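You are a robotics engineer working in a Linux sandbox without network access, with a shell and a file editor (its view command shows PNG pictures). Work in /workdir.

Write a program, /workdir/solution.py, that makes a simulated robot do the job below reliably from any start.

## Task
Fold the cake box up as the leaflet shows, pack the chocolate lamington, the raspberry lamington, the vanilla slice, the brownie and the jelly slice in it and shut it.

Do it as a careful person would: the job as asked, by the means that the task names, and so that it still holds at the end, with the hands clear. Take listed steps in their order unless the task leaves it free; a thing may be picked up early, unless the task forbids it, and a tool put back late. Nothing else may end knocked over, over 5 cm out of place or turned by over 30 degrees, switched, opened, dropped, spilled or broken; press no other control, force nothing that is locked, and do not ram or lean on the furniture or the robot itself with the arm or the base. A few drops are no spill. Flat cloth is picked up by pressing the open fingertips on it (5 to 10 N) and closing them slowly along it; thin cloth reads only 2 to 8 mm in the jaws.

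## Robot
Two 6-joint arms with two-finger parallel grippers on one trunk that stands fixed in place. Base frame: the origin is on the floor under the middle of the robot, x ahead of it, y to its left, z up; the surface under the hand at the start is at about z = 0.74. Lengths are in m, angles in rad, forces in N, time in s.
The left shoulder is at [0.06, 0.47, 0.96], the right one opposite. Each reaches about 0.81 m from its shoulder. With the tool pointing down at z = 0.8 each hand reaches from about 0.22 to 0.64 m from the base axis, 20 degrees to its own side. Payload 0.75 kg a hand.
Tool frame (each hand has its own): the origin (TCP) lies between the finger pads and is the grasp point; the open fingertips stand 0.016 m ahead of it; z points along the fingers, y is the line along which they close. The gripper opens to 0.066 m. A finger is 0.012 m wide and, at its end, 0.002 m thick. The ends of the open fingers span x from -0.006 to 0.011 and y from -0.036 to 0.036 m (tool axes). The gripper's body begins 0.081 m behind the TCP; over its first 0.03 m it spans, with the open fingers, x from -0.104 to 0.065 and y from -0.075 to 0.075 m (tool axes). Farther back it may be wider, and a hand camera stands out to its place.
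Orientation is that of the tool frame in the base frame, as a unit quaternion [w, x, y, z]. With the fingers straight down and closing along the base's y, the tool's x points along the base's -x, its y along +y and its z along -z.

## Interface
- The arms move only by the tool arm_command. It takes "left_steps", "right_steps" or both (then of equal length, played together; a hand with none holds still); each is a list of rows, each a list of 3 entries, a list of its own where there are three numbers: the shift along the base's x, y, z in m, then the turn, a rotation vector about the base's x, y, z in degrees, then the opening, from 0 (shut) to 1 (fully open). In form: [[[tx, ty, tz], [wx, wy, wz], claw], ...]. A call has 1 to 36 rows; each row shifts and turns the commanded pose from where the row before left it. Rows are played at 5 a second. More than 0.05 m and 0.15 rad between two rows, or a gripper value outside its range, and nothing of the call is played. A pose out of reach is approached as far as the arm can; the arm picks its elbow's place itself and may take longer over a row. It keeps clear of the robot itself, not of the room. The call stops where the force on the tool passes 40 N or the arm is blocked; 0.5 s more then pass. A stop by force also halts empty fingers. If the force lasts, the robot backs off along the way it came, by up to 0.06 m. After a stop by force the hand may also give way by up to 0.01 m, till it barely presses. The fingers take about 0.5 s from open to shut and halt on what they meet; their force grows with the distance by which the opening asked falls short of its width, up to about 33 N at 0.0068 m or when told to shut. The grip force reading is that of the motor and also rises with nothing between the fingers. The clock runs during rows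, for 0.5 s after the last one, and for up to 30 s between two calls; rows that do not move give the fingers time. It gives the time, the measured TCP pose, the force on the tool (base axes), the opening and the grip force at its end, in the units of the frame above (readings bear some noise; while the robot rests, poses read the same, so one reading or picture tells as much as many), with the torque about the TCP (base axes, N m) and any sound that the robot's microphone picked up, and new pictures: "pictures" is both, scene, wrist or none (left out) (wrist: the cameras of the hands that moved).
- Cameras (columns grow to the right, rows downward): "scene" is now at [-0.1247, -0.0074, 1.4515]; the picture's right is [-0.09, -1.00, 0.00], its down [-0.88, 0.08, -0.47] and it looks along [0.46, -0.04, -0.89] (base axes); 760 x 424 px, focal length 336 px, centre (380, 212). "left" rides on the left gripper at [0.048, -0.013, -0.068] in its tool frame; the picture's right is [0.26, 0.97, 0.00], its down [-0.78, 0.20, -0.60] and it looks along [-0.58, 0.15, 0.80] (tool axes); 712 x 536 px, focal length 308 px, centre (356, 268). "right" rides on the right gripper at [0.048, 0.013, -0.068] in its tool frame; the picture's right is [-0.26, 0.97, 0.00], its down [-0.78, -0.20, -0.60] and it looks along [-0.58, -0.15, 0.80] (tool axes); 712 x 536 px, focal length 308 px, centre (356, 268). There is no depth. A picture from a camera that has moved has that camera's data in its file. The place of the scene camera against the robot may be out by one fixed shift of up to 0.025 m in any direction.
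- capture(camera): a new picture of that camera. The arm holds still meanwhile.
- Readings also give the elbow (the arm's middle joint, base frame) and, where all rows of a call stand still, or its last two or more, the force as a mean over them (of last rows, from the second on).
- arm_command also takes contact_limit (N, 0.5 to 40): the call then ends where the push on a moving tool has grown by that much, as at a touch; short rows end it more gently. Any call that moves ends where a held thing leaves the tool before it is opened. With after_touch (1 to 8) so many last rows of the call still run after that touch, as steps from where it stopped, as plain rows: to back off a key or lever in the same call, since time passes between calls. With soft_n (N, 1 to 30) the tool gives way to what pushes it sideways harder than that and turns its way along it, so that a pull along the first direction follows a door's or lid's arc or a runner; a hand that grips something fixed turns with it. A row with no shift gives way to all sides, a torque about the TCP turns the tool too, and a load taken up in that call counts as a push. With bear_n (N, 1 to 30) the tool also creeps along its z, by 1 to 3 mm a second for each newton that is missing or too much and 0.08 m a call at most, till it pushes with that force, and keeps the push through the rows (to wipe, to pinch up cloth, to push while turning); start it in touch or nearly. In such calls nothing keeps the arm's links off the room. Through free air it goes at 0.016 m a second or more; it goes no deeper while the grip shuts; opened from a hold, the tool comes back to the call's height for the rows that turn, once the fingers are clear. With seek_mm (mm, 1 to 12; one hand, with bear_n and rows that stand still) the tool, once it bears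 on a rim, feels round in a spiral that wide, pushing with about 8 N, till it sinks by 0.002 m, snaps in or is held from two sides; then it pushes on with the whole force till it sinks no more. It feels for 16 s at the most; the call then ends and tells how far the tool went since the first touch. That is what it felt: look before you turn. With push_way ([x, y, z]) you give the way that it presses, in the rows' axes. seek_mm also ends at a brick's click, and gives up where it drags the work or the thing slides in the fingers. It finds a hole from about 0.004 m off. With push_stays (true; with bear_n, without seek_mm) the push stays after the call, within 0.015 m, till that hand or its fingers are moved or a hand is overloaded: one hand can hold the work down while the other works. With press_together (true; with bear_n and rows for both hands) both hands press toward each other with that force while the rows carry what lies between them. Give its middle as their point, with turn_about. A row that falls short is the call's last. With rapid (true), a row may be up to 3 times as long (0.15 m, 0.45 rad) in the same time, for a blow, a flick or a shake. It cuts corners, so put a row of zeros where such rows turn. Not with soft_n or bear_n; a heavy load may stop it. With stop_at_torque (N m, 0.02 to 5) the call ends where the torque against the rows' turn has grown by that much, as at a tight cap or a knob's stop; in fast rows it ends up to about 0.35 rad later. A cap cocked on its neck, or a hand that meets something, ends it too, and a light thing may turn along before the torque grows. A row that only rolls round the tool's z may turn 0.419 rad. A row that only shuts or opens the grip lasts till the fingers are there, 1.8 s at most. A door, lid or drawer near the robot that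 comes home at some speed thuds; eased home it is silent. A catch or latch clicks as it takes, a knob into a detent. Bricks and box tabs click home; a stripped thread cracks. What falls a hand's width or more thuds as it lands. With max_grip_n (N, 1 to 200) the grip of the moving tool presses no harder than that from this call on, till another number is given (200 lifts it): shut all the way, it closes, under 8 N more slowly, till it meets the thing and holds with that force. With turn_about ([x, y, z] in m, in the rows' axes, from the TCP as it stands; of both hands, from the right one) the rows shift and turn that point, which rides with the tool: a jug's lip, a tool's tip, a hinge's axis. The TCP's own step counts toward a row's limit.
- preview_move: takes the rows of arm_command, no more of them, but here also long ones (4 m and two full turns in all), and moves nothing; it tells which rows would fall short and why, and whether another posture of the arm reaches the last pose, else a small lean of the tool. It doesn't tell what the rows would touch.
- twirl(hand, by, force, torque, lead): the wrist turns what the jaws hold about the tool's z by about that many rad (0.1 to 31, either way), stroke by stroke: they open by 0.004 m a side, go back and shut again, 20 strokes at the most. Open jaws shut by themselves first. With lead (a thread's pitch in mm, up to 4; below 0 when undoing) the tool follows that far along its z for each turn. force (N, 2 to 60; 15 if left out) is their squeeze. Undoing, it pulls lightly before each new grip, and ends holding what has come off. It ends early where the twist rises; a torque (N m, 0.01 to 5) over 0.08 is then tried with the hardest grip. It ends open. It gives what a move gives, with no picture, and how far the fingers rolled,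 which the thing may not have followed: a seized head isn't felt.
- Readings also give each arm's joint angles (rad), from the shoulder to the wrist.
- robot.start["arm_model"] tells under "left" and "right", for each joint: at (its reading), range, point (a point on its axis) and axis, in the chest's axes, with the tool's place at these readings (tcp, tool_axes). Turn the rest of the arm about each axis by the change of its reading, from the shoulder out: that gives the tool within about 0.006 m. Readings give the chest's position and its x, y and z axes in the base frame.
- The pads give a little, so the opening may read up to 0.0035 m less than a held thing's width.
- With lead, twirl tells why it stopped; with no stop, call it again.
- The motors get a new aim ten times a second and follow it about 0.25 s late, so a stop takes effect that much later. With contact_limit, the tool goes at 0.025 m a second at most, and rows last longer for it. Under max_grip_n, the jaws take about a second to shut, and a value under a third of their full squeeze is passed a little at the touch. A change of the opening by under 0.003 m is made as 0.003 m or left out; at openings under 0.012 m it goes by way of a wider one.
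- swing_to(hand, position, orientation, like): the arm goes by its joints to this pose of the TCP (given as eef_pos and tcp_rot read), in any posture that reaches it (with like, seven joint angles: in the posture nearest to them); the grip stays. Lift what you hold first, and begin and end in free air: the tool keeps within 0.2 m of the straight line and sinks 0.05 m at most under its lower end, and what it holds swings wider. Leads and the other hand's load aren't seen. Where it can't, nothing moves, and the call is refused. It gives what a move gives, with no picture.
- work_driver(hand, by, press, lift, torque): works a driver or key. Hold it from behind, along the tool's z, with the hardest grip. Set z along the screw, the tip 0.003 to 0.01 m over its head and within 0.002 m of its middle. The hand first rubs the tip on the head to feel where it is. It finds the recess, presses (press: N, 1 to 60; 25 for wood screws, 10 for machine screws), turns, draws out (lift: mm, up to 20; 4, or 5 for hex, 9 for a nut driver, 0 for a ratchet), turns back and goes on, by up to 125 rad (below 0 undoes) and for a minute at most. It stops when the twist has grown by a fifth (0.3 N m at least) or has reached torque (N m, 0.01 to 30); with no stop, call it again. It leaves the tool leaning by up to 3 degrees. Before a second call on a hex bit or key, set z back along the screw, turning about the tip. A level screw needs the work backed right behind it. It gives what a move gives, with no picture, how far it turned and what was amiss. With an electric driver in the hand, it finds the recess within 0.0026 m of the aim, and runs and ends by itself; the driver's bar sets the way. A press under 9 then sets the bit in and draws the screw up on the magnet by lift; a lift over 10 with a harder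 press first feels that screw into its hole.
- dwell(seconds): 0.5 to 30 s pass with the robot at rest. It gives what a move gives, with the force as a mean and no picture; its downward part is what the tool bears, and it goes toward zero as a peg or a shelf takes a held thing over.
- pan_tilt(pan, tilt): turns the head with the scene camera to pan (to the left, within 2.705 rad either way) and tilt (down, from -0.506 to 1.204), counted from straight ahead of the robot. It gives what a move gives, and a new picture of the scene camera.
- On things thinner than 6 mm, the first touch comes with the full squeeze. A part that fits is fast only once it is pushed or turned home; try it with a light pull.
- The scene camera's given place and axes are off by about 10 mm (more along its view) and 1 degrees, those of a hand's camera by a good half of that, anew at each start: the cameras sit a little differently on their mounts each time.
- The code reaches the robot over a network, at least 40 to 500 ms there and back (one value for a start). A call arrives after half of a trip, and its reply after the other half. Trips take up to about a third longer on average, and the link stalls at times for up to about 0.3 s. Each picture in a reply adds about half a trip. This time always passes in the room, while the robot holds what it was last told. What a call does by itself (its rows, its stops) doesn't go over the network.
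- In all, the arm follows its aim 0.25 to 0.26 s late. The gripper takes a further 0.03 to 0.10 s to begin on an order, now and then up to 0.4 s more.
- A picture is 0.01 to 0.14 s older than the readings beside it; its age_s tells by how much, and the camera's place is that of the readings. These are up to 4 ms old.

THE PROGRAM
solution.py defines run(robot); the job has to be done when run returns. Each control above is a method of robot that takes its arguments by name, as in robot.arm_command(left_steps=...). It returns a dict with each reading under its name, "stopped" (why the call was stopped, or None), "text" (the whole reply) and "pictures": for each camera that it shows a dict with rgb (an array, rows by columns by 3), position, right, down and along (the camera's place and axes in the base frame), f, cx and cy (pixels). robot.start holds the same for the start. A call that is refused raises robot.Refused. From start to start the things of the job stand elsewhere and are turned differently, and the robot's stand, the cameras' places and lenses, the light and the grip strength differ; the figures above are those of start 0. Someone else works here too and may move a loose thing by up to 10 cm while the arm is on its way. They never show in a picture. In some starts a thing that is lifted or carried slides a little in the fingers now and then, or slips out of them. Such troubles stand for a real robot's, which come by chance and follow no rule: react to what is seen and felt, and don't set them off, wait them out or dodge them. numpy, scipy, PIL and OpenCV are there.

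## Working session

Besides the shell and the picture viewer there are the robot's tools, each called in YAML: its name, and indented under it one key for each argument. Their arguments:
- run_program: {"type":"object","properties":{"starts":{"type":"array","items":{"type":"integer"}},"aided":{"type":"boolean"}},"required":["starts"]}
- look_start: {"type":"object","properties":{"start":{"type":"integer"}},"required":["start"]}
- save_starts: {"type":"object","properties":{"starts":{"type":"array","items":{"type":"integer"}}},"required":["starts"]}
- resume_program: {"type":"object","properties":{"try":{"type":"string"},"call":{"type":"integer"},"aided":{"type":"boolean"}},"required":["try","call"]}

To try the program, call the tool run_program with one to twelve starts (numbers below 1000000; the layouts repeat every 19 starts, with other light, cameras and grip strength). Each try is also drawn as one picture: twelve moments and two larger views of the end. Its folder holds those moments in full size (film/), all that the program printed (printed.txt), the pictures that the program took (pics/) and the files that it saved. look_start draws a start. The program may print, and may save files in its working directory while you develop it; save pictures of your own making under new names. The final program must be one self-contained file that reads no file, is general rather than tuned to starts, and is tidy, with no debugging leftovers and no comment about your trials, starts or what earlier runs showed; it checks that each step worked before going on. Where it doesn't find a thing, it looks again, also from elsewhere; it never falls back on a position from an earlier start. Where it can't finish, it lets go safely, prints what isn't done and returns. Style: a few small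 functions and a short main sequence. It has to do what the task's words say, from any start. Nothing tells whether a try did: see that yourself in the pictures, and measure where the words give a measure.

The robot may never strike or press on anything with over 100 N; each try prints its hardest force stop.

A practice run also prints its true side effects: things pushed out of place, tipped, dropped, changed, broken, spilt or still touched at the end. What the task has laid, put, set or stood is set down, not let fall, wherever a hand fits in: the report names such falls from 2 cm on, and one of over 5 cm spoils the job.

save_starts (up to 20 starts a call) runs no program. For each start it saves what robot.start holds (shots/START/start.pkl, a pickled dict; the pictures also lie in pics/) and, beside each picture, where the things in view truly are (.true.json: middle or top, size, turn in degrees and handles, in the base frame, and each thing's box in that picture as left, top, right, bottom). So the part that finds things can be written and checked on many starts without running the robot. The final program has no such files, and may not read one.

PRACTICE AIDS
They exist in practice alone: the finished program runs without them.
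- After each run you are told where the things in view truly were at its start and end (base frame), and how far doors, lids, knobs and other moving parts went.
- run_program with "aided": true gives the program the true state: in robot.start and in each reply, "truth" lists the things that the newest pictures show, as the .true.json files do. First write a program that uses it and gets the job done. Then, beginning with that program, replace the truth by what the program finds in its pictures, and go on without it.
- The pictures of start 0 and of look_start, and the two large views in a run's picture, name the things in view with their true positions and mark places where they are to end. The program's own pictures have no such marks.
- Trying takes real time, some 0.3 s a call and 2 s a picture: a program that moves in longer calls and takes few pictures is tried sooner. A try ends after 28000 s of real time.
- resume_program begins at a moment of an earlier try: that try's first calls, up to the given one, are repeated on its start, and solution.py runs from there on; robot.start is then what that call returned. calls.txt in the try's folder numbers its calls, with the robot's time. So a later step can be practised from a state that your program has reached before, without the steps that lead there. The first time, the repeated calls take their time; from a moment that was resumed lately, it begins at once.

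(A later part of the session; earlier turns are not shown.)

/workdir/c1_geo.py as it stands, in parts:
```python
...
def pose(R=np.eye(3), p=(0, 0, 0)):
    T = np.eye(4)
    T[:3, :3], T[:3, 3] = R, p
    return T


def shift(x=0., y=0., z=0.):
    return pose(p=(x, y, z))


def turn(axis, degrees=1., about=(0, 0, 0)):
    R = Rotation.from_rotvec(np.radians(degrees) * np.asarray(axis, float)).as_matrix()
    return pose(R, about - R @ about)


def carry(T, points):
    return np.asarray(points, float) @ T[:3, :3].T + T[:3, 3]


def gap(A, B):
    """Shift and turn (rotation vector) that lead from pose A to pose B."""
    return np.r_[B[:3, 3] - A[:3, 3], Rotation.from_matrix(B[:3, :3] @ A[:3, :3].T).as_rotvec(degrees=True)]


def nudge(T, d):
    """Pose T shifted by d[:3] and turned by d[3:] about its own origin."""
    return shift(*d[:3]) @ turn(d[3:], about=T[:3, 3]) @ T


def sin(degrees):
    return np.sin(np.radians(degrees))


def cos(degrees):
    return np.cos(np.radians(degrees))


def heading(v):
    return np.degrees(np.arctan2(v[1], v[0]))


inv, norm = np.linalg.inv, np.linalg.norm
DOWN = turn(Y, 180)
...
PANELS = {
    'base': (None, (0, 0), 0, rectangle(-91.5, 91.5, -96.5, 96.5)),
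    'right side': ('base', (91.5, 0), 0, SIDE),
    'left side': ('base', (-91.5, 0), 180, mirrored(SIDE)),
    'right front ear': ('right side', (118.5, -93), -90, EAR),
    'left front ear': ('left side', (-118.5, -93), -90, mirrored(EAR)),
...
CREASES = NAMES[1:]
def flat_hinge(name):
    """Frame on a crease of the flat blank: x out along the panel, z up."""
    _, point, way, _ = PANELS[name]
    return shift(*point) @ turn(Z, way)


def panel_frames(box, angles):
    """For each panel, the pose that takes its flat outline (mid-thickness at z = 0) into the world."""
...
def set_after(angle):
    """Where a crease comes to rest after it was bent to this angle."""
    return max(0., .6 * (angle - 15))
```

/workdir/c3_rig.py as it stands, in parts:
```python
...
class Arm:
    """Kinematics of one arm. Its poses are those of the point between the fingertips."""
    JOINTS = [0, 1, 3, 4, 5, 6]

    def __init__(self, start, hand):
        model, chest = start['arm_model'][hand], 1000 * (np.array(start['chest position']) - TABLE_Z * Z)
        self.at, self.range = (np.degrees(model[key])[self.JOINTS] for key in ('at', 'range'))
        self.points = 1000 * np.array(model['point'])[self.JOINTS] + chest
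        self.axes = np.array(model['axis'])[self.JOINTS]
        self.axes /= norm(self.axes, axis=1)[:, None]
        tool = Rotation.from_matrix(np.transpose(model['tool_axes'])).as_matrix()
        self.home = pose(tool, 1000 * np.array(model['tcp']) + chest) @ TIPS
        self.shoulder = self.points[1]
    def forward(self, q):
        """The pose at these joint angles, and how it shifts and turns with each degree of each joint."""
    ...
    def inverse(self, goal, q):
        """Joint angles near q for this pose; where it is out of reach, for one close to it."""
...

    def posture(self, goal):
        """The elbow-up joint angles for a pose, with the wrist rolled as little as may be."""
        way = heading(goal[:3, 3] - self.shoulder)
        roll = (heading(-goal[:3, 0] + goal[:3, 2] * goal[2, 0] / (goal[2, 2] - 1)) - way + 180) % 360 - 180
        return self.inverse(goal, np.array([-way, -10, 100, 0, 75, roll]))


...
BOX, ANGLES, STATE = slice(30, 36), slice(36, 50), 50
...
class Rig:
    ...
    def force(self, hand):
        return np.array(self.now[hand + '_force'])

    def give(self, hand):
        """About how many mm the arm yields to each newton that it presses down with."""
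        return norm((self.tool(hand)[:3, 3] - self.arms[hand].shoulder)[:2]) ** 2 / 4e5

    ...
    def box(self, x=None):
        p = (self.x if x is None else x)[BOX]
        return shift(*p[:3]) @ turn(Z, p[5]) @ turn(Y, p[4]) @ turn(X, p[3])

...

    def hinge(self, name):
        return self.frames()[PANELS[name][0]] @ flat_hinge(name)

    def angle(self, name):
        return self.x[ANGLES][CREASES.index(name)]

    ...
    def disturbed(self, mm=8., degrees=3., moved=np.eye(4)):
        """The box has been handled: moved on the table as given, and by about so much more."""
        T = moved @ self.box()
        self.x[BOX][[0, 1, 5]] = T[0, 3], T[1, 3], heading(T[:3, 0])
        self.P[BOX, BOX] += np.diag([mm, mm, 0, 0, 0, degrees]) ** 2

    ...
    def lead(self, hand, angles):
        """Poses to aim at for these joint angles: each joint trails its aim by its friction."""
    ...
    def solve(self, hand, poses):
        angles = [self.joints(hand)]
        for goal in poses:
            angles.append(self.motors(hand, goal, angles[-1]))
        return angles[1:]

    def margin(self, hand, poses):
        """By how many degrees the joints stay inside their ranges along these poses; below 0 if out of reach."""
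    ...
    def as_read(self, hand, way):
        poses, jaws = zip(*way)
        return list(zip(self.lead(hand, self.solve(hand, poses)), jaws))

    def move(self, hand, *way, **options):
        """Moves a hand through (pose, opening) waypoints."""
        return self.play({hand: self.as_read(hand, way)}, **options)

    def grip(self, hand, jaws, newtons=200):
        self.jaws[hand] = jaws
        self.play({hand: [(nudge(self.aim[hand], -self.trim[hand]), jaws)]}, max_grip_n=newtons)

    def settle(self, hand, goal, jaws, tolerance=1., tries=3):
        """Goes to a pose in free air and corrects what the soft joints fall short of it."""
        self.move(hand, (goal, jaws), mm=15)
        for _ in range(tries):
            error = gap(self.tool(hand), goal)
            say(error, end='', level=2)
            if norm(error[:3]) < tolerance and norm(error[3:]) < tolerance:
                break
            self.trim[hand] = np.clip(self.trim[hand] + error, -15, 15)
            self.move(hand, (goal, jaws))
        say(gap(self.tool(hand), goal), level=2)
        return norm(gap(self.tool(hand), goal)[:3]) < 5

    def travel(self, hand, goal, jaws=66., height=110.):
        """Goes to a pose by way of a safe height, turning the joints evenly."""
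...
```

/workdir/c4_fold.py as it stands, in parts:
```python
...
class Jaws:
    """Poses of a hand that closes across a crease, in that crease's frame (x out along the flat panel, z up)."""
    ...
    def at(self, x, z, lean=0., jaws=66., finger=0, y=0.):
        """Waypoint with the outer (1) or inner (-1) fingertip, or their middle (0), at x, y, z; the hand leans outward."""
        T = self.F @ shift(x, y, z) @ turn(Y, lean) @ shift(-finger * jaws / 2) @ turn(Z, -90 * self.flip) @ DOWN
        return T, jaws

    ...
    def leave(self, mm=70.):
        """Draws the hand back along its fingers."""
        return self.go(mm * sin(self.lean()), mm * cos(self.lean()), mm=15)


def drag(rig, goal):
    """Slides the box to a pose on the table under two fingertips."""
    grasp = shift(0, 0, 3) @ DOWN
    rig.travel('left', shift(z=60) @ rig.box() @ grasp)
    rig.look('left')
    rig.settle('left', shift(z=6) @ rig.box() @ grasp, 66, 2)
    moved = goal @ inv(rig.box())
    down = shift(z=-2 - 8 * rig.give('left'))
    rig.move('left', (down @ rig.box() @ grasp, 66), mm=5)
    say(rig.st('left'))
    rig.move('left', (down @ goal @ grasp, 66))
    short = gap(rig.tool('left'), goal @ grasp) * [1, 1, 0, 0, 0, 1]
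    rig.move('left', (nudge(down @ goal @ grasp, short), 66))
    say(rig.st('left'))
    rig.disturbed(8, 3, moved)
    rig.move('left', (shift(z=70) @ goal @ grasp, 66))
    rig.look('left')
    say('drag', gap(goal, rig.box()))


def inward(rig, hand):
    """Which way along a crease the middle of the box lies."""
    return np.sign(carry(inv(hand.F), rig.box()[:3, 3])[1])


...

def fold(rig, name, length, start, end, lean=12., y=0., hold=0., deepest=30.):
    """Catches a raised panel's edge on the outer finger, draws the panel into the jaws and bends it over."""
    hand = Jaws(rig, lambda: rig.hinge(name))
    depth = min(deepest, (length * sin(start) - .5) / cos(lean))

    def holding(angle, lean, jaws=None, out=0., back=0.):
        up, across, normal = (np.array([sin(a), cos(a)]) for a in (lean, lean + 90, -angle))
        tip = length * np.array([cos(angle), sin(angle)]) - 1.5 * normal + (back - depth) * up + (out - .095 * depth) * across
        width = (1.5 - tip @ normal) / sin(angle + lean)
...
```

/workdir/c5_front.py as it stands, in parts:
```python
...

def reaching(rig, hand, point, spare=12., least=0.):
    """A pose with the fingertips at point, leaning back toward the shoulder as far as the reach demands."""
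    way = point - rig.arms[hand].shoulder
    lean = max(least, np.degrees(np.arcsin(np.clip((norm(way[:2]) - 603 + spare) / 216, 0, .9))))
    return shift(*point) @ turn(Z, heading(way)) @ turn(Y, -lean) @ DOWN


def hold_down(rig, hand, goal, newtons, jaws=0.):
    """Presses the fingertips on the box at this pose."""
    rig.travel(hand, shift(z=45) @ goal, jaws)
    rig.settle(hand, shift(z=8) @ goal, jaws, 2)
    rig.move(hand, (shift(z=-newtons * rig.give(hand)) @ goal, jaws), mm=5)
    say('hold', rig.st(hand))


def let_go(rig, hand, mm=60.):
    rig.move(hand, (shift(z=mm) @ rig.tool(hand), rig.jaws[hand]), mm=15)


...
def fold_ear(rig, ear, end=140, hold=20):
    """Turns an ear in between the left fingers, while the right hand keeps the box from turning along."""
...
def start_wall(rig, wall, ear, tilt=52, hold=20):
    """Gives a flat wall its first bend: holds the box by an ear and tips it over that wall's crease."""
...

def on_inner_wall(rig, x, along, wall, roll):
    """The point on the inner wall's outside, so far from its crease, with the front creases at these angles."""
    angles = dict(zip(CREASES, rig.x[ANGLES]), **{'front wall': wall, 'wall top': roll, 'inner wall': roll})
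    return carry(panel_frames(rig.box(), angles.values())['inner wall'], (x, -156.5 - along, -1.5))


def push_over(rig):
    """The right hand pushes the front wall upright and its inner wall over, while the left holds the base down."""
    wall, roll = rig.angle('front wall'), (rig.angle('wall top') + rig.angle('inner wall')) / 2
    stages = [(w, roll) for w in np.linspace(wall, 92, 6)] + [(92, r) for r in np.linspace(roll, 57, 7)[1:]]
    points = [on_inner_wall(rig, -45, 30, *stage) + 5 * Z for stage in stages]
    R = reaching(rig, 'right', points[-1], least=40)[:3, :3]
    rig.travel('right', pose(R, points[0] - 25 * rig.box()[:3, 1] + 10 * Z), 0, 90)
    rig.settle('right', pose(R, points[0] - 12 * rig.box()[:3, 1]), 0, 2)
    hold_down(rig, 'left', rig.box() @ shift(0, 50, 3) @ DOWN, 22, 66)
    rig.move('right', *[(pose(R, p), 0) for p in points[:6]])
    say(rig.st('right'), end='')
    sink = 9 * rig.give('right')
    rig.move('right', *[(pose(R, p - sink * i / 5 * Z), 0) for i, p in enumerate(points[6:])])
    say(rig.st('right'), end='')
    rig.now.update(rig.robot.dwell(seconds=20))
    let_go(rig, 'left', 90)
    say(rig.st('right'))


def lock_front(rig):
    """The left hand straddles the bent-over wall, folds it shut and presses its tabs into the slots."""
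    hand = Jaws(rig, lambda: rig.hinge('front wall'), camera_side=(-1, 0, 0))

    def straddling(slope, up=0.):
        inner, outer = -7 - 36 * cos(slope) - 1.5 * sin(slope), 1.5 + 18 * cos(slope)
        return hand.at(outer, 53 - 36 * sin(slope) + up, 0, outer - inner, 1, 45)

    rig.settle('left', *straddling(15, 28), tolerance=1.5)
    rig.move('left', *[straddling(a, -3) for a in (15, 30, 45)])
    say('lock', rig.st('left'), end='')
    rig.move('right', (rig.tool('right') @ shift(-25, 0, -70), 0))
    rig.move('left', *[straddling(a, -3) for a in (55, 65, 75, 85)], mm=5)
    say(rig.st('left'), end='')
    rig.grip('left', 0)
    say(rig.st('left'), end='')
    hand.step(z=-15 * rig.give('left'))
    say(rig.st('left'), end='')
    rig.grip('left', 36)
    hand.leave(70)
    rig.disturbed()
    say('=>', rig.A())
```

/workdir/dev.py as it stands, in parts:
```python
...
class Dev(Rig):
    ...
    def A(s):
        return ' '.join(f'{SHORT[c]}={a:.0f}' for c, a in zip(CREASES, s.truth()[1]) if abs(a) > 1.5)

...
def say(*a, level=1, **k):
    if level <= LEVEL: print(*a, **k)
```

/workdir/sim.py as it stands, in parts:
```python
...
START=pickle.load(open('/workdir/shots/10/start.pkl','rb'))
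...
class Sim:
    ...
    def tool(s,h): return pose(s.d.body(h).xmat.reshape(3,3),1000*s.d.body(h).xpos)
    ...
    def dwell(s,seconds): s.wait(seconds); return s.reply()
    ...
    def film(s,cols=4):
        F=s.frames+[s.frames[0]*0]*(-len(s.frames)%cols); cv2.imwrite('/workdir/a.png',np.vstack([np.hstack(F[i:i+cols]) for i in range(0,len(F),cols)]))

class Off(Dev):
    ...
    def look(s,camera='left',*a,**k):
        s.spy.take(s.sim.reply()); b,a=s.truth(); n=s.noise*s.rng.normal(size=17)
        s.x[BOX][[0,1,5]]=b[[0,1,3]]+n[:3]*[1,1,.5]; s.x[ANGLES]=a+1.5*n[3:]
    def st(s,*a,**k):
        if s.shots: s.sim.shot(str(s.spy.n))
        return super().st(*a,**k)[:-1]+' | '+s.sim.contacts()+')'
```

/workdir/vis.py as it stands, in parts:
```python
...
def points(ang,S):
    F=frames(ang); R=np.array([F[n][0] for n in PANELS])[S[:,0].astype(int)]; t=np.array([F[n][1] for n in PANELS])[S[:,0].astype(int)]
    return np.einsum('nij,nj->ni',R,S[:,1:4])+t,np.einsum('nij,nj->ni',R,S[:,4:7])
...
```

```bash
cd /workdir; python3 - <<'EOF'
s=open('c3_rig.py').read()
s=s.replace('''    JOINTS = [0, 1, 3, 4, 5, 6]
''','''    JOINTS = [0, 1, 3, 4, 5, 6]
    STIFFNESS = np.array([43, 265, 227, 10.4, 37, 10.4])    # N m for each rad
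''')
s=s.replace('''    def posture(self, goal):''','''    def strain(self, q, push):
        """How far past q the joints must aim for the fingertips to push with this force."""
        return np.degrees(np.degrees(self.forward(q)[1][:3]).T @ push / 1000 / self.STIFFNESS)

    def posture(self, goal):''')
s=s.replace('''        poses, jaws = zip(*way)
        return list(zip(self.lead(hand, self.solve(hand, poses)), jaws))
''','''        poses, jaws, pushes = zip(*[(*waypoint, 0 * Z)[:3] for waypoint in way])
        angles = [q + self.arms[hand].strain(q, push) for q, push in zip(self.solve(hand, poses), pushes)]
        return list(zip(self.lead(hand, angles), jaws))
''')
s=s.replace('"""Moves a hand through (pose, opening) waypoints."""','"""Moves a hand through waypoints: (pose, opening), or (pose, opening, force to push with)."""')
s=s.replace('''        self.move(hand, (goal, jaws), mm=15)
        for _ in range(tries):''','''        if not self.move(hand, (goal, jaws), mm=15):
            return False
        for _ in range(tries):''')
open('c3_rig.py','w').write(s)
s=open('c5_front.py').read()
s=s.replace("rig.move(hand, (shift(z=-newtons * rig.give(hand)) @ goal, jaws), mm=5)","rig.move(hand, (goal, jaws), (goal, jaws, -newtons * Z), mm=5)")
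s=s.replace('''    sink = 9 * rig.give('right')
    rig.move('right', *[(pose(R, p - sink * i / 5 * Z), 0) for i, p in enumerate(points[6:])])''','''    rig.move('right', *[(pose(R, p), 0, ahead * (5 - .4 * i) - 1.6 * i * Z) for i, p in enumerate(points[6:])])''')
s=s.replace("rig.move('right', *[(pose(R, p), 0) for p in points[:6]])","ahead = rig.box()[:3, 1]\n    rig.move('right', *[(pose(R, p), 0, ahead * i) for i, p in enumerate(points[:6])])")
s=s.replace("on_inner_wall(rig, -45, 30, *stage) + 5 * Z","on_inner_wall(rig, -45, 30, *stage) + 2 * Z")
open('c5_front.py','w').write(s)
EOF
cat > s2.py <<'EOF'
exec(open('sim.py').read())
sim=Sim((400,310,0),dict(RS=86,LS=88)); rig=Off(sim); sim.view=(0,60); sim.centre=(400,240,60); sim.zoom=1
for ear,x in(('right front ear',-55),('left front ear',55)):
    rig.travel('left',rig.box()@shift(0,40,130)@DOWN)
    hold_down(rig,'right',reaching(rig,'right',carry(rig.box(),(x,-182,3)),least=25),15); rig.look()
    fold_ear(rig,ear); let_go(rig,'right'); rig.look()
rig.travel('right',shift(330,-150,200)@DOWN)
drag(rig,shift(400,400))
sim.view=(90,0); rig.shots=True; sim.centre=(400,310,70)
start_wall(rig,'front wall','left front ear',tilt=44); rig.look()
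fold(rig,'front wall',110,rig.angle('front wall'),100,lean=25); rig.look(); rig.st('left')
print(sim.d.time, sim.peak); sim.film()
EOF
python3 s2.py
```

```text
hold  [7](-55,-182,4 w0 g14 F-2,-4,21 b-0,0,0 y-0 RS=86 LS=88 | Rf+1/IW:15 Rf-1/IW:16)
ear  [14](93,-133,30 w2 g33 F-0,0,5 b2,-4,-0 y-1 RS=86 LS=88 | Lf+1/RFE:37 Lf-1/RFE:31 Rf+1/IW:3 Rf-1/IW:4) [15](67,-69,33 w2 g33 F-8,4,5 b-3,-1,-0 y0 RS=90 LS=88 RFE=139 | Lf+1/RFE:32 Lf-1/RFE:36 Rf+1/IW:11 Rf-1/IW:11) [17](55,-94,32 w2 g33 F-9,6,5 b-3,-1,-0 y-0 RS=89 LS=88 RFE=90 | Lf+1/RFE:33 Lf-1/RFE:33 Rf+1/IW:11 Rf-1/IW:11)=> RS=86 LS=88 RFE=82
  [23] right hand out of reach [-1.5 -2.3 -8.9 -0.6  0.4 -0. ]
  [24] right hand out of reach [ -9.9 -15.  -49.6  -3.5   2.3  -0. ]
hold  [24](51,-190,7 w0 g14 F-0,-0,0 b-0,0,-0 y-0 RS=86 LS=88 RFE=82 | )
ear  [29](-96,-134,30 w2 g33 F-1,-0,7 b-3,-2,-0 y-0 RS=86 LS=90 RFE=82 | Lf+1/LFE:33 Lf-1/LFE:33) [30](-66,-62,32 w2 g33 F3,-2,-3 b-215,-60,1 y124 RS=86 LS=86 RFE=82 LFE=16 | Lf+1/LFE:29 Lf-1/LFE:34) [32](-53,-97,34 w2 g33 F-0,-0,10 b-183,-61,-0 y118 RS=86 LS=91 RFE=82 LFE=-29 | Lf-1/LS:5 Lf+1/LFE:23 Lf-1/LFE:19)=> RS=86 LS=88 RFE=82 LFE=-20
 [39](0,-0,3 w66 g0 F3,-0,20 b-0,-0,-0 y0 RS=86 LS=88 RFE=82 LFE=-20 | Lf+1/base:11 Lf-1/base:11)
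 [41](52,-245,3 w66 g1 F0,5,13 b21,-185,-0 y-9 RS=81 LS=88 RFE=76 LFE=-20 | Lf+1/base:1 Lf+1/RS:1 Lf+1/RFE:1)
drag [-35.7 -50.2   0.    0.    0.  109.1]
tip  [46](-106,-130,29 w2 g33 F1,1,5 b3,-5,-0 y-2 RS=86 LS=89 RFE=82 LFE=-18 | Lf+1/LFE:34 Lf-1/LFE:35)  [47] left hand out of reach [-20.    4.6 -53.7   1.4   5.9  -0. ]force stop
 [47](-120,-154,37 w2 g33 F-16,-24,-1 b-18,-27,5 y-1 RS=86 LS=93 RFE=82 LFE=-19 | Lf+1/LFE:32 Lf-1/LFE:29) [49](-119,-132,62 w2 g33 F-7,-8,-4 b-10,-16,32 y-5 RS=86 LS=89 RFE=82 LFE=-16 LID=2 | Lf+1/LFE:30 Lf-1/LFE:36)=> RS=86 LS=88 RFE=82 LFE=-20
  [52] left hand out of reach [-24.6   1.9 -84.1   0.7   8.9  -0. ]
  [53] left hand out of reach [-26.2   2.3 -78.1   0.7   8.4  -0. ]
  [54] left hand out of reach [-29.4   2.6 -89.    0.8   9.5  -0. ]
  [55] left hand out of reach [-27.7   2.5 -79.8   0.8   8.6  -0. ]
fold d-1  [55](134,-6,70 w25 g0 F31,-11,3 b-0,-0,-0 y0 RS=86 LS=88 RFE=82 LFE=-20 | )  [56] left hand out of reach [-29.5   2.5 -87.9   0.8   9.4  -0. ]
 [56](131,-10,84 w0 g14 F0,-0,0 b-0,-0,-0 y0 RS=86 LS=88 RFE=82 LFE=-20 | )  [57] left hand out of reach [-3.   0.3 -9.9  0.1  1.1  0. ]
 [57](57,2,97 w0 g14 F-6,2,-0 b-0,-0,-0 y0 RS=86 LS=88 RFE=82 LFE=-20 | ) [58](-19,0,110 w0 g14 F10,-6,-3 b-0,-0,-0 y0 RS=86 LS=88 RFE=82 LFE=-20 | )  [59] left hand out of reach [ -8.9   0.7 -36.    0.3   4.2  -0. ]
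 [59](81,-6,100 w0 g14 F85,-31,7 b-0,-0,-0 y0 RS=86 LS=88 RFE=82 LFE=-20 | )=> RS=86 LS=88 RFE=82 LFE=-20
204.10000000024644 {}
```

```bash
cd /workdir; cat > t7.py <<'EOF'
exec(open('sim.py').read())
a=Arm(START,'right'); print(a.range.T, a.shoulder)
for z in (3,15,45,80):
    row=[]
    for lean in(-45,-30,-15,0,10,20,30,40,50,60,70):
        best=0
        for r in range(400,830,5):
            T=shift(a.shoulder[0]+r*cos(60),a.shoulder[1]+r*sin(60),z)@turn(Z,60)@turn(Y,-lean)@DOWN
            q=a.posture(T) if r==400 else a.inverse(T,q)
            if norm(gap(a.forward(q)[0],T))<1 and (q>a.range[:,0]+1).all() and (q<a.range[:,1]-1).all(): best=r
        row.append(f'{lean}:{best}')
    print(z,*row)
EOF
python3 t7.py
```

```text
[[-175. -104.    2. -175. -105. -175.]
 [ 175.   70.  178.  175.  126.  175.]] [  60.2 -470.1  219.9]
3 -45:420 -30:475 -15:535 0:590 10:625 20:660 30:695 40:715 50:735 60:740 70:730
15 -45:425 -30:480 -15:535 0:590 10:630 20:665 30:695 40:720 50:740 60:745 70:740
45 -45:435 -30:485 -15:540 0:595 10:630 20:670 30:700 40:730 50:750 60:760 70:760
80 -45:435 -30:485 -15:540 0:595 10:630 20:670 30:705 40:735 50:755 60:775 70:780
```

```bash
cd /workdir
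python3 - <<'EOF'
s=open('c5_front.py').read()
a=s.index('def reaching'); b=s.index('def hold_down')
s=s[:a]+'''def reaching(rig, hand, point, least=0):
    """A pose with the fingertips at point, leaning back toward the shoulder as far as the reach demands."""
    way = heading(point - rig.arms[hand].shoulder)
    for lean in range(least, 61, 4):
        goal = shift(*point) @ turn(Z, way) @ turn(Y, -lean) @ DOWN
        if rig.margin(hand, [goal]) > 4:
            break
    return goal


'''+s[b:]
open('c5_front.py','w').write(s)
EOF
cat > s2.py <<'EOF'
exec(open('sim.py').read())
sim=Sim((400,310,-12),dict(RS=86,LS=88)); rig=Off(sim); sim.view=(0,60); sim.centre=(400,240,60); sim.zoom=1
for ear,x in(('right front ear',-50),('left front ear',50)):
    rig.travel('left',rig.box()@shift(0,40,130)@DOWN)
    hold_down(rig,'right',reaching(rig,'right',carry(rig.box(),(x,-182,3)),least=22),15); rig.look()
    fold_ear(rig,ear); let_go(rig,'right'); rig.look()
rig.travel('right',shift(330,-150,200)@DOWN)
drag(rig,shift(400,400))
sim.view=(90,0); rig.shots=True; sim.centre=(400,310,70)
start_wall(rig,'front wall','left front ear',tilt=44); rig.look()
fold(rig,'front wall',110,rig.angle('front wall'),100,lean=25); rig.look(); rig.st('left')
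print(sim.d.time, sim.peak); sim.film()
EOF
python3 s2.py | tail -n +4
```

```text
ear  [30](-95,-133,30 w2 g33 F-2,1,7 b-7,-5,0 y2 RS=86 LS=90 RFE=82 LFE=-3 | Lf+1/LFE:34 Lf-1/LFE:29 Rf+1/IW:15 Rf-1/IW:16) [31](-71,-73,32 w2 g33 F3,-5,-6 b-1,-2,0 y1 RS=86 LS=90 RFE=82 LFE=138 | Lf+1/LFE:32 Lf-1/LFE:36 Rf+1/IW:13 Rf-1/IW:14) [33](-56,-89,30 w2 g33 F-3,3,8 b7,1,-0 y-2 RS=86 LS=91 RFE=82 LFE=91 | base/LFE:5 Lf+1/LFE:34 Lf-1/LFE:29 Rf+1/IW:13 Rf-1/IW:13)=> RS=86 LS=88 RFE=82 LFE=82
 [40](-1,-0,3 w66 g0 F-5,1,16 b0,-0,-0 y-0 RS=86 LS=88 RFE=82 LFE=82 | Lf+1/base:8 Lf-1/base:7)
 [42](-15,111,3 w66 g1 F-0,-2,15 b-22,103,-0 y-2 RS=86 LS=88 RFE=82 LFE=82 | Lf+1/base:2)
drag [ -9.   -4.3   0.    0.    0.  -15.7]
tip  [47](-53,-99,30 w2 g33 F-1,0,8 b-1,0,-0 y1 RS=86 LS=88 RFE=82 LFE=81 | Lf+1/LFE:33 Lf-1/LFE:33) [48](-51,-119,25 w2 g33 F-6,4,13 b-0,-19,61 y3 RS=86 LS=85 RFE=82 LFE=80 FW=37 WT=2 BW=-3 LID=-2 | LFE/FW:6 Lf+1/LFE:36 Lf-1/LFE:31) [50](-52,-100,34 w1 g33 F9,-3,-8 b27,-0,20 y5 RS=86 LS=82 RFE=82 LFE=77 FW=16 LID=3 | Lf+1/LS:18 Lf+1/LFE:19 Lf-1/LFE:37)=> RS=86 LS=88 RFE=82 LFE=82 FW=16
fold d30  [58](91,-0,2 w61 g0 F0,-0,6 b0,0,-0 y0 RS=86 LS=88 RFE=82 LFE=82 FW=16 | ) [59](70,5,14 w0 g33 F-2,-2,8 b8,-12,0 y-1 RS=86 LS=88 RFE=82 LFE=82 FW=10 WT=22 IW=27 | Lf+1/WT:8 Lf-1/WT:52 Lf+1/IW:43 Lf-1/IW:100) [60](40,0,69 w2 g33 F7,10,-5 b-0,11,23 y-0 RS=86 LS=88 RFE=82 LFE=82 FW=23 WT=12 IW=16 LID=6 | Lf+1/IW:33 Lf-1/IW:33) [61](-18,0,79 w0 g26 F1,8,-3 b0,56,21 y-1 RS=86 LS=87 RFE=82 LFE=83 FW=35 WT=26 IW=27 LID=7 | RBE/BW:1 LBE/BW:1 Lf+1/IW:10 Lf-1/IW:6) [62](51,-1,58 w2 g33 F-8,-10,4 b-3,3,20 y0 RS=86 LS=88 RFE=82 LFE=82 FW=20 WT=9 IW=13 LID=4 | Lf+1/IW:34 Lf-1/IW:34)=> RS=86 LS=88 RFE=82 LFE=82 FW=16 WT=7 IW=11
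191.0000000001839 {'left d405/right palm': 16}
```

View /workdir/a.png

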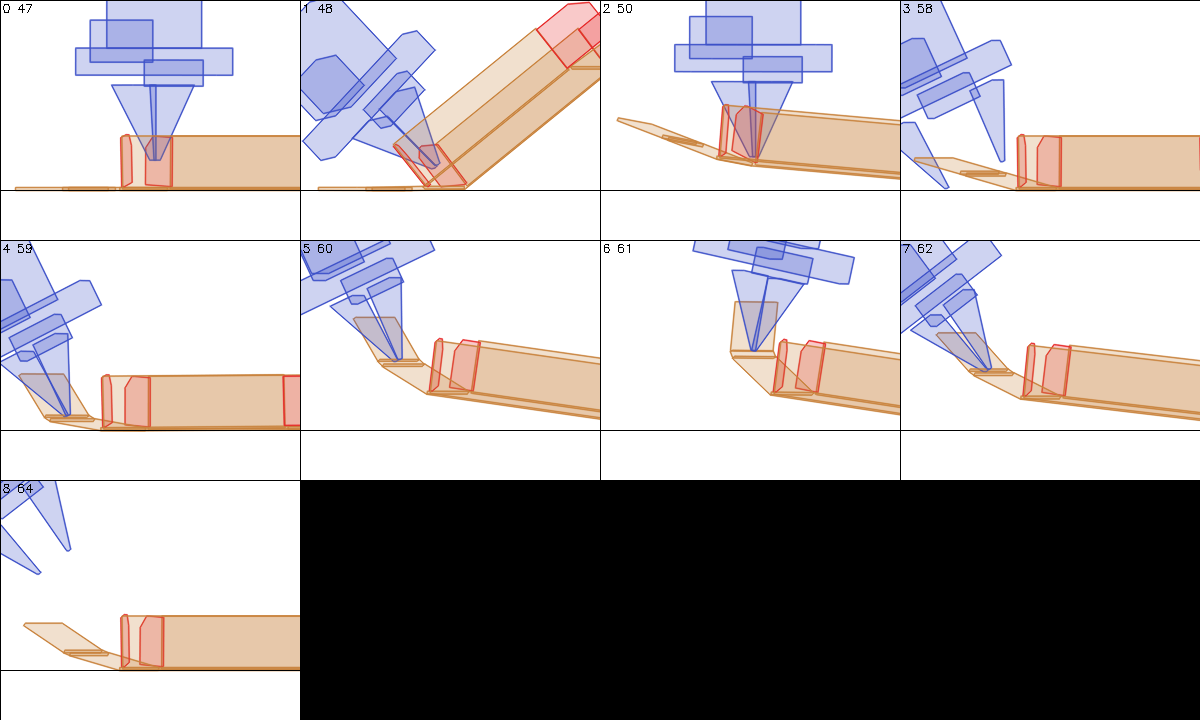

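```bash
cd /workdir; python3 - <<'EOF'
s=open('c3_rig.py').read()
s=s.replace('''    def hinge(self, name):''','''    def bent(self, angles):
        """The panels' frames if these creases stood at other angles."""
        return panel_frames(self.box(), [angles.get(name, self.angle(name)) for name in CREASES])

    def hinge(self, name):''')
open('c3_rig.py','w').write(s)
s=open('c4_fold.py').read()
a=s.index('def fold(rig')
s=s[:a]+'''def fold(rig, creases, end, lean=12., y=0., hold=0., deepest=30., push=0.):
    """Catches a raised panel's edge on the outer finger, draws the panel into the jaws and bends it over.

    It hangs on one or more creases in a row, which share the bend.
    """
    hand, panel = Jaws(rig, lambda: rig.hinge(creases[0])), creases[-1]
    H, start = flat_hinge(panel), sum(rig.angle(name) for name in creases)
    length = carry(inv(H), [(*corner, 0) for corner in PANELS[panel][3]])[:, 0].max()

    def edge(angle):
        frames = rig.bent({name: rig.angle(name) + (angle - start) / len(creases) for name in creases})
        return carry(inv(hand.F) @ frames[panel] @ H, (length, 0, -1.5))[::2]

    depth = min(deepest, (edge(start)[1] + 1) / cos(lean))

    def holding(angle, lean, jaws=None, out=0., back=0.):
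        up, across, normal = (np.array([sin(a), cos(a)]) for a in (lean, lean + 90, -angle))
        tip = edge(angle) + (back - depth) * up + (out - .095 * depth) * across
        width = (3 + (edge(angle) - tip) @ normal) / sin(angle + lean)
        return hand.at(*tip, lean, jaws or width, 1, y)[0], jaws or 0, -push * Z * (angle > start + 5)

    def arc(a, b):
        return [holding(*(np.array(a) + u * np.subtract(b, a))) for u in np.linspace(0, 1, int(abs(b[0] - a[0]) // 7) + 2)[1:]]

    jaws = min(66, depth / np.tan(np.radians(start + lean)) + 26)
    rig.travel('left', *holding(start, lean, jaws, 8, depth + 25)[:2], height=50)
    rig.look('left')
    rig.settle('left', *holding(start, lean, jaws, 6, depth + 8)[:2])
    rig.settle('left', *holding(start, lean, jaws, 5, 2)[:2], tries=1)
    rig.settle('left', *holding(start, lean, jaws, 0, 0)[:2], tries=1)
    say(f'fold d{depth:.0f}', rig.st('left', hand.F, hand.flip), end='')
    rig.move('left', holding(start, lean, jaws - 20), holding(start, lean), mm=3)
    say(rig.st('left', hand.F, hand.flip), end='')
    upright = (max(start + 1, 85 - lean), lean)
    rig.move('left', *arc((start, lean), upright), degrees=6)
    say(rig.st('left', hand.F, hand.flip), end='')
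    over, rest = (end, 87 - end), max(start, len(creases) * set_after((end - 10) / len(creases)), 50)
    rig.move('left', *arc(upright, over), degrees=6)
    say(rig.st('left', hand.F, hand.flip), end='')
    if hold:
        rig.now.update(rig.robot.dwell(seconds=hold))
        rest += 10
    rest = min(rest, 87)
    rig.move('left', *arc(over, (rest, 87 - rest)), degrees=7)
    say(rig.st('left', hand.F, hand.flip), end='')
    rig.grip('left', 36)
    hand.leave(depth + 30)
    rig.disturbed()
    say('=>', rig.A())
'''
a=s.index('def drag'); b=s.index('def inward')
s=s[:a]+'''def drag(rig, goal):
    """Slides the box to a pose on the table under two fingertips."""
    grasp, push = shift(0, 0, 3) @ DOWN, -20 * Z
    rig.travel('left', shift(z=60) @ rig.box() @ grasp)
    rig.look('left')
    rig.settle('left', shift(z=6) @ rig.box() @ grasp, 66, 2)
    here, d = rig.box() @ grasp, gap(rig.box(), goal)
    rig.move('left', (here, 66), (here, 66, push), mm=5)
    say(rig.st('left'))
    rub = .5 * push[2] * -np.r_[d[:2], 0] / (norm(d[:2]) + 10)
    rig.move('left', *[(nudge(here, u * d), 66, push + rub) for u in np.linspace(.1, 1, 10)])
    say(rig.st('left'))
    rig.disturbed(8, 3, rig.tool('left') @ inv(here))
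    rig.move('left', (rig.tool('left'), 66), (shift(z=70) @ rig.tool('left'), 66))
    rig.look('left')
    say('drag', gap(goal, rig.box()))


'''+s[b:]
open('c4_fold.py','w').write(s)
s=open('c5_front.py').read()
s=s.replace('''    angles = dict(zip(CREASES, rig.x[ANGLES]), **{'front wall': wall, 'wall top': roll, 'inner wall': roll})
    return carry(panel_frames(rig.box(), angles.values())['inner wall'], (x, -156.5 - along, -1.5))''','''    return carry(rig.bent(dict(zip(ROLL, (wall, roll, roll))))['inner wall'], (x, -156.5 - along, -1.5))''')
s=s.replace("def on_inner_wall","ROLL = ('front wall', 'wall top', 'inner wall')\n\n\ndef on_inner_wall")
open('c5_front.py','w').write(s)
EOF
cat > s2.py <<'EOF'
exec(open('sim.py').read())
sim=Sim((400,400,0),dict(RS=86,LS=88,RFE=82,LFE=82,FW=17)); rig=Off(sim)
sim.view=(90,0); rig.shots=True; sim.centre=(400,310,70)
fold(rig,ROLL,135,lean=25,hold=10,deepest=20,push=3); rig.look(); rig.shots=False
drag(rig,shift(380,255)); rig.shots=True; sim.centre=(400,165,80); sim.zoom=1.3
push_over(rig); rig.look()
lock_front(rig); rig.st('left')
print(sim.d.time, sim.peak); sim.film()
EOF
python3 s2.py
```

```text
fold d20  [9](97,-1,11 w49 g0 F0,-0,5 b-0,0,-0 y0 RS=86 LS=88 RFE=82 LFE=82 FW=17 | ) [10](84,5,21 w0 g33 F-2,-2,7 b4,-22,-0 y-0 RS=86 LS=88 RFE=82 LFE=82 FW=12 WT=18 IW=28 | Lf+1/IW:17 Lf-1/IW:9) [11](68,-2,56 w2 g33 F9,9,-4 b-3,-16,15 y-0 RS=86 LS=88 RFE=82 LFE=82 FW=24 WT=11 IW=19 LID=5 | Lf+1/IW:33 Lf-1/IW:32) [12](0,-4,66 w0 g26 F0,0,7 b-2,34,13 y-1 RS=86 LS=87 RFE=83 LFE=84 FW=41 WT=44 IW=40 LID=4 | Lf-1/WT:145 Lf+1/IW:46 Lf-1/IW:182) [14](68,-3,54 w2 g33 F-10,-10,4 b-7,-15,16 y1 RS=86 LS=88 RFE=82 LFE=82 FW=21 WT=20 IW=18 LID=3 | Lf+1/WT:6 Lf+1/IW:33 Lf-1/IW:33)=> RS=86 LS=88 RFE=82 LFE=82 FW=19 WT=19 IW=18
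 [19](-0,0,3 w66 g0 F-1,0,30 b0,-0,-0 y-0 RS=86 LS=88 RFE=82 LFE=82 FW=19 WT=19 IW=18 | Lf+1/base:13 Lf-1/base:19)
 [20](-16,-136,3 w66 g0 F-1,10,28 b-14,-128,-0 y1 RS=86 LS=88 RFE=82 LFE=82 FW=19 WT=19 IW=18 | Lf+1/base:18 Lf-1/base:15)
drag [-0.2  5.   0.   0.   0.   1.4]
hold  [29](-2,50,2 w66 g1 F-2,1,32 b-2,1,-1 y-0 RS=86 LS=88 RFE=82 LFE=82 FW=19 WT=20 IW=19 | Lf-1/base:46)
 [30](-68,-59,93 w0 g14 F-10,-26,2 b-6,5,-1 y-2 RS=86 LS=88 RFE=82 LFE=82 FW=18 WT=19 IW=18 | Lf-1/base:52) [31](-53,-61,35 w0 g14 F1,1,6 b-8,6,-0 y-3 RS=86 LS=88 RFE=82 LFE=80 FW=18 WT=19 IW=18 | Lf+1/base:28 Lf-1/base:35 LFE/FW:2 Rf+1/LFE:12) [33](-61,-64,25 w0 g14 F1,2,3 b-33,9,-0 y-9 RS=86 LS=88 RFE=82 LFE=82 FW=16 WT=18 IW=17 | )
lock  [38](69,-44,40 w48 g0 F-0,15,11 b-3,-29,-1 y2 RS=86 LS=88 RFE=82 LFE=82 FW=17 WT=19 IW=17 | Rf+1/base:4 Lcam/Rd405:2 Lpalm/Rd405:13) [40](42,-97,28 w15 g0 F-7,8,7 b-7,-43,-0 y2 RS=86 LS=88 RFE=82 LFE=82 FW=19 WT=19 IW=18 | Lpalm/Rd405:1 Lcam/Rf-1:2) [41](42,-98,28 w0 g14 F-6,8,7 b-7,-43,-0 y2 RS=86 LS=88 RFE=82 LFE=82 FW=19 WT=19 IW=18 | Lpalm/Rd405:1 Lcam/Rf-1:1) [42](42,-99,22 w0 g14 F-5,6,7 b-7,-43,-0 y2 RS=86 LS=88 RFE=82 LFE=82 FW=19 WT=19 IW=18 | Lpalm/Rd405:2 Lcam/Rf-1:1)=> RS=86 LS=88 RFE=82 LFE=82 FW=19 WT=19 IW=18
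120.29999999990103 {'right cam/IW': 1, 'left cam/right d405': 18, 'left palm/right d405': 19, 'left rail/right rail': 3, 'left cam/right f-1': 18}
```

View /workdir/a.png

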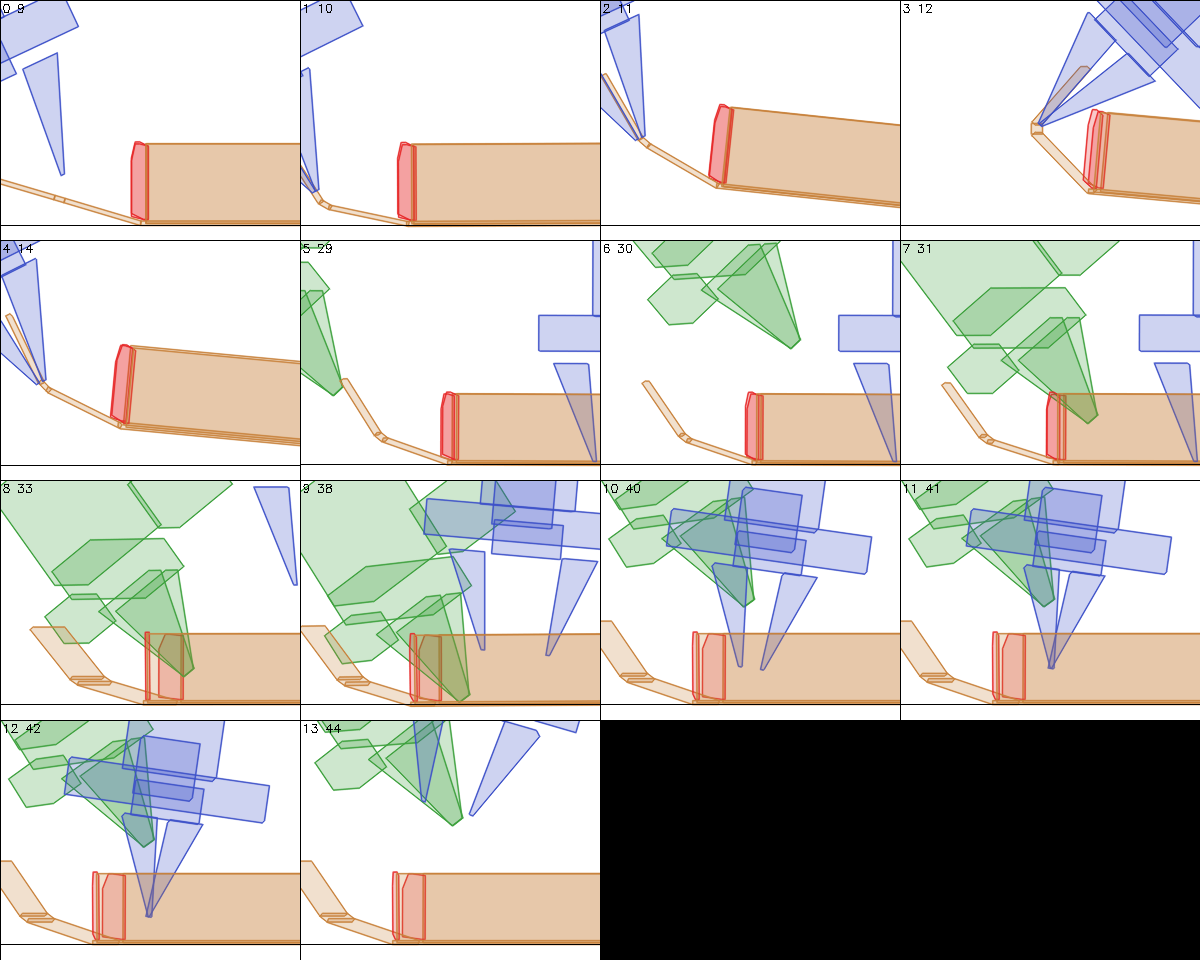

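```bash
cd /workdir; python3 - <<'EOF'
s=open('c5_front.py').read()
s=s.replace('''    stages = [(w, roll) for w in np.linspace(wall, 92, 6)] + [(92, r) for r in np.linspace(roll, 57, 7)[1:]]
    points = [on_inner_wall(rig, -45, 30, *stage) + 2 * Z for stage in stages]
''','''    stages = np.r_[np.linspace((10, wall, roll), (12, 90, roll), 6), np.linspace((20, 90, roll + 4), (32, 90, 55), 6)]
    points = [on_inner_wall(rig, -45, *stage) for stage in stages]
''')
s=s.replace("points[0] - 25 * rig.box()[:3, 1] + 10 * Z","points[0] - 45 * rig.box()[:3, 1] + 15 * Z").replace("points[0] - 12 * rig.box()[:3, 1]","points[0] - 25 * rig.box()[:3, 1]").replace("@ DOWN, 22, 66)","@ DOWN, 18, 66)")
open('c5_front.py','w').write(s)
s=open('c4_fold.py').read()
s=s.replace("-20 * Z","-15 * Z")
open('c4_fold.py','w').write(s)
EOF
cat > s2.py <<'EOF'
exec(open('sim.py').read())
sim=Sim((380,255,0),dict(RS=86,LS=88,RFE=82,LFE=82,FW=19,WT=19,IW=18)); rig=Off(sim)
sim.view=(90,0); rig.shots=True; sim.centre=(400,165,80); sim.zoom=1.3
push_over(rig); rig.look()
lock_front(rig); rig.st('left')
print(sim.d.time, sim.peak); sim.film()
EOF
python3 s2.py
```

```text
hold  [8](-1,51,3 w66 g0 F-0,1,26 b0,-0,-0 y0 RS=86 LS=88 RFE=82 LFE=82 FW=19 WT=19 IW=18 | Lf+1/base:9 Lf-1/base:16)
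 [9](-43,-82,84 w0 g15 F-7,-21,7 b-0,11,-0 y-1 RS=85 LS=87 RFE=84 LFE=85 FW=49 WT=46 IW=42 | Lf+1/base:6 Lf-1/base:20 Rf-1/IW:6) [10](-43,-56,59 w0 g14 F-9,-25,16 b0,11,-0 y-2 RS=90 LS=90 RFE=88 LFE=88 FW=60 WT=62 IW=56 | Lf+1/base:7 Lf-1/base:20 RFE/IW:5 LFE/IW:5 Rf+1/IW:5 Rf-1/IW:7) [12](-26,-71,39 w0 g15 F2,-2,6 b55,-14,-0 y-9 RS=86 LS=85 RFE=82 LFE=78 FW=31 WT=37 IW=33 | LFE/FW:1 Rf-1/LFE:1 Rcam/IW:2 Rf-1/IW:2)
lock  [15](44,-87,26 w48 g0 F-5,3,5 b8,-5,1 y-3 RS=86 LS=82 RFE=82 LFE=75 FW=31 WT=37 IW=33 | Rf+1/LS:2 Rf-1/LFE:2 Rcam/IW:2 Rf-1/IW:2) [17](43,-95,16 w15 g0 F-14,8,5 b-6,-0,-0 y-4 RS=87 LS=88 RFE=85 LFE=82 FW=28 WT=30 IW=26 | ) [18](45,-95,16 w2 g33 F-6,3,3 b1,11,0 y-9 RS=87 LS=88 RFE=81 LFE=82 FW=28 WT=30 IW=26 | Lf+1/RFE:33 Lf-1/RFE:33) [19](43,-99,12 w2 g33 F-6,3,10 b-2,7,0 y-9 RS=88 LS=88 RFE=82 LFE=82 FW=24 WT=30 IW=26 | RFE/FW:4 Lf+1/RFE:36 Lf-1/RFE:32)=> RS=86 LS=88 RFE=82 LFE=82 FW=28 WT=30 IW=26
64.10000000003201 {'right cam/IW': 5}
```

View /workdir/a.png

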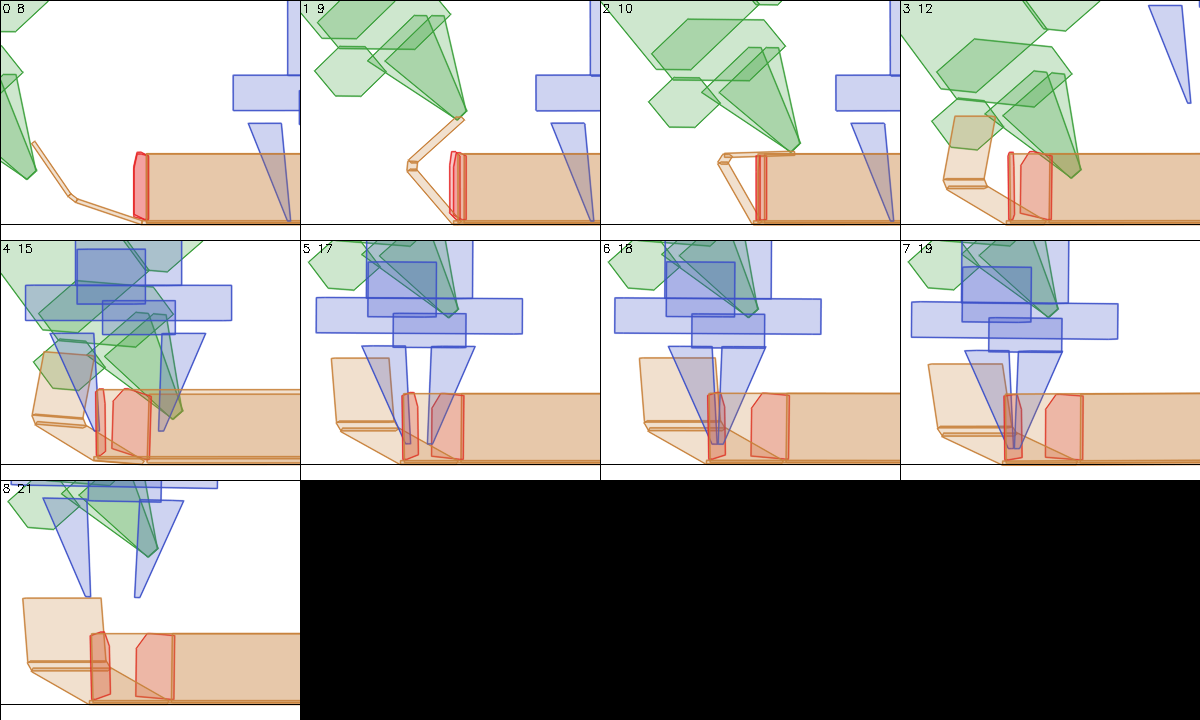

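```bash
cd /workdir; python3 - <<'EOF'
s=open('c5_front.py').read()
a=s.index('def on_inner_wall'); b=s.index('def lock_front')
s=s[:a]+'''def on_roll(rig, along, wall, roll):
    """A point on the outside of the front, so far from the base's crease, with its creases at these angles."""
    frames = rig.bent(dict(zip(ROLL, (wall, roll, roll))))
    return carry(frames[ROLL[0 if along < 56 else 2]], (-45, -96.5 - along, -1.5))


def sweep(rig, stages, pushes):
    """The right fingertips push the front through (place, wall angle, roll angle), while the left holds the base."""
    points, ahead = [on_roll(rig, *stage) for stage in stages], rig.box()[:3, 1]
    R = reaching(rig, 'right', points[-1], least=36)[:3, :3]
    rig.travel('right', pose(R, points[0] - 45 * ahead + 25 * Z), 0, 90)
    rig.settle('right', pose(R, points[0] - 22 * ahead + 5 * Z), 0, 2)
    hold_down(rig, 'left', rig.box() @ shift(0, 45, 3) @ DOWN, 20, 66)
    way = [(pose(R, p), 0, f * ahead - down * Z) for p, (f, down) in zip(points, pushes)]
    rig.move('right', *way[:len(way) // 2])
    say(rig.st('right'), end='')
    rig.move('right', *way[len(way) // 2:])
    say(rig.st('right'), end='')
    return way


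def roll_angles(rig):
    return rig.angle('front wall'), (rig.angle('wall top') + rig.angle('inner wall')) / 2


def raise_front(rig):
    wall, roll = roll_angles(rig)
    way = sweep(rig, np.r_[[(70, wall, roll)], np.linspace((52, wall + 15, roll), (42, 92, roll), 7)], np.linspace((0, 0), (8, 0), 8))
    rig.now.update(rig.robot.dwell(seconds=25))
    rig.move('right', (way[3][0], 0), (shift(z=20) @ way[0][0], 0))
    let_go(rig, 'left', 90)
    rig.disturbed()
    say('=>', rig.A())


def push_over(rig):
    wall, roll = roll_angles(rig)
    sweep(rig, np.linspace((78, wall, roll), (86, 86, 56), 10), np.linspace((0, 0), (2, 9), 10))
    let_go(rig, 'left', 90)
    say(rig.st('right'))


'''+s[b:]
open('c5_front.py','w').write(s)
EOF
sed -i 's/^push_over(rig)/raise_front(rig); rig.look(); push_over(rig)/' s2.py; python3 s2.py
```

```text
hold  [8](-1,46,3 w66 g0 F-0,1,28 b-0,0,-0 y-0 RS=86 LS=88 RFE=82 LFE=82 FW=20 WT=20 IW=19 | Lf+1/base:10 Lf-1/base:17)
 [9](-34,-135,40 w0 g14 F-7,-22,9 b0,1,-0 y-0 RS=85 LS=87 RFE=84 LFE=85 FW=51 WT=24 IW=18 | Lf+1/base:10 Lf-1/base:20 Rf+1/WT:5 Rf+1/IW:4) [10](-33,-99,52 w0 g15 F-6,-24,9 b1,2,-0 y-0 RS=85 LS=87 RFE=91 LFE=91 FW=91 WT=20 IW=18 | Lf+1/base:6 Lf-1/base:19 RFE/FW:1 LFE/FW:3 Rf-1/FW:12 Rf-1/WT:7)=> RS=86 LS=88 RFE=85 LFE=86 FW=51 WT=19 IW=18
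hold  [18](-1,45,3 w66 g0 F-1,-0,28 b0,-0,-0 y0 RS=86 LS=87 RFE=84 LFE=86 FW=51 WT=19 IW=18 | Lf+1/base:13 Lf-1/base:14)
 [19](-39,-104,70 w0 g14 F-3,-11,7 b-4,5,-0 y-2 RS=85 LS=87 RFE=86 LFE=87 FW=66 WT=31 IW=28 | Lf+1/base:10 Lf-1/base:40 Rf-1/IW:6) [20](-37,-71,64 w0 g14 F-11,-32,21 b-4,7,-0 y-2 RS=86 LS=88 RFE=93 LFE=92 FW=91 WT=50 IW=34 | Lf+1/base:8 Lf-1/base:22 RFE/FW:2 RFE/WT:1 LFE/FW:6 Rf+1/IW:6 Rf-1/IW:11) [21](-59,-76,27 w0 g14 F-0,-0,3 b6,60,-0 y3 RS=86 LS=88 RFE=85 LFE=86 FW=53 WT=22 IW=18 | )
lock  [23](45,-85,25 w48 g0 F-3,2,6 b2,-0,0 y-3 RS=86 LS=88 RFE=84 LFE=86 FW=48 WT=19 IW=16 | ) [25](44,-93,15 w15 g0 F-10,7,6 b0,-1,-0 y-3 RS=87 LS=87 RFE=87 LFE=86 FW=51 WT=21 IW=18 | ) [26](46,-94,14 w2 g33 F-4,3,4 b3,6,0 y-4 RS=87 LS=87 RFE=85 LFE=86 FW=51 WT=21 IW=17 | Lf+1/RFE:38 Lf-1/RFE:35 Lf-1/IW:1) [27](43,-98,10 w2 g33 F-4,2,9 b-3,-2,0 y-2 RS=91 LS=87 RFE=88 LFE=85 FW=47 WT=22 IW=19 | base/RFE:1 RFE/FW:3 Lf+1/RFE:33 Lf-1/RFE:33 Lrail/IW:2)=> RS=85 LS=87 RFE=88 LFE=85 FW=49 WT=19 IW=16
82.69999999998866 {'left rail/IW': 2}
```

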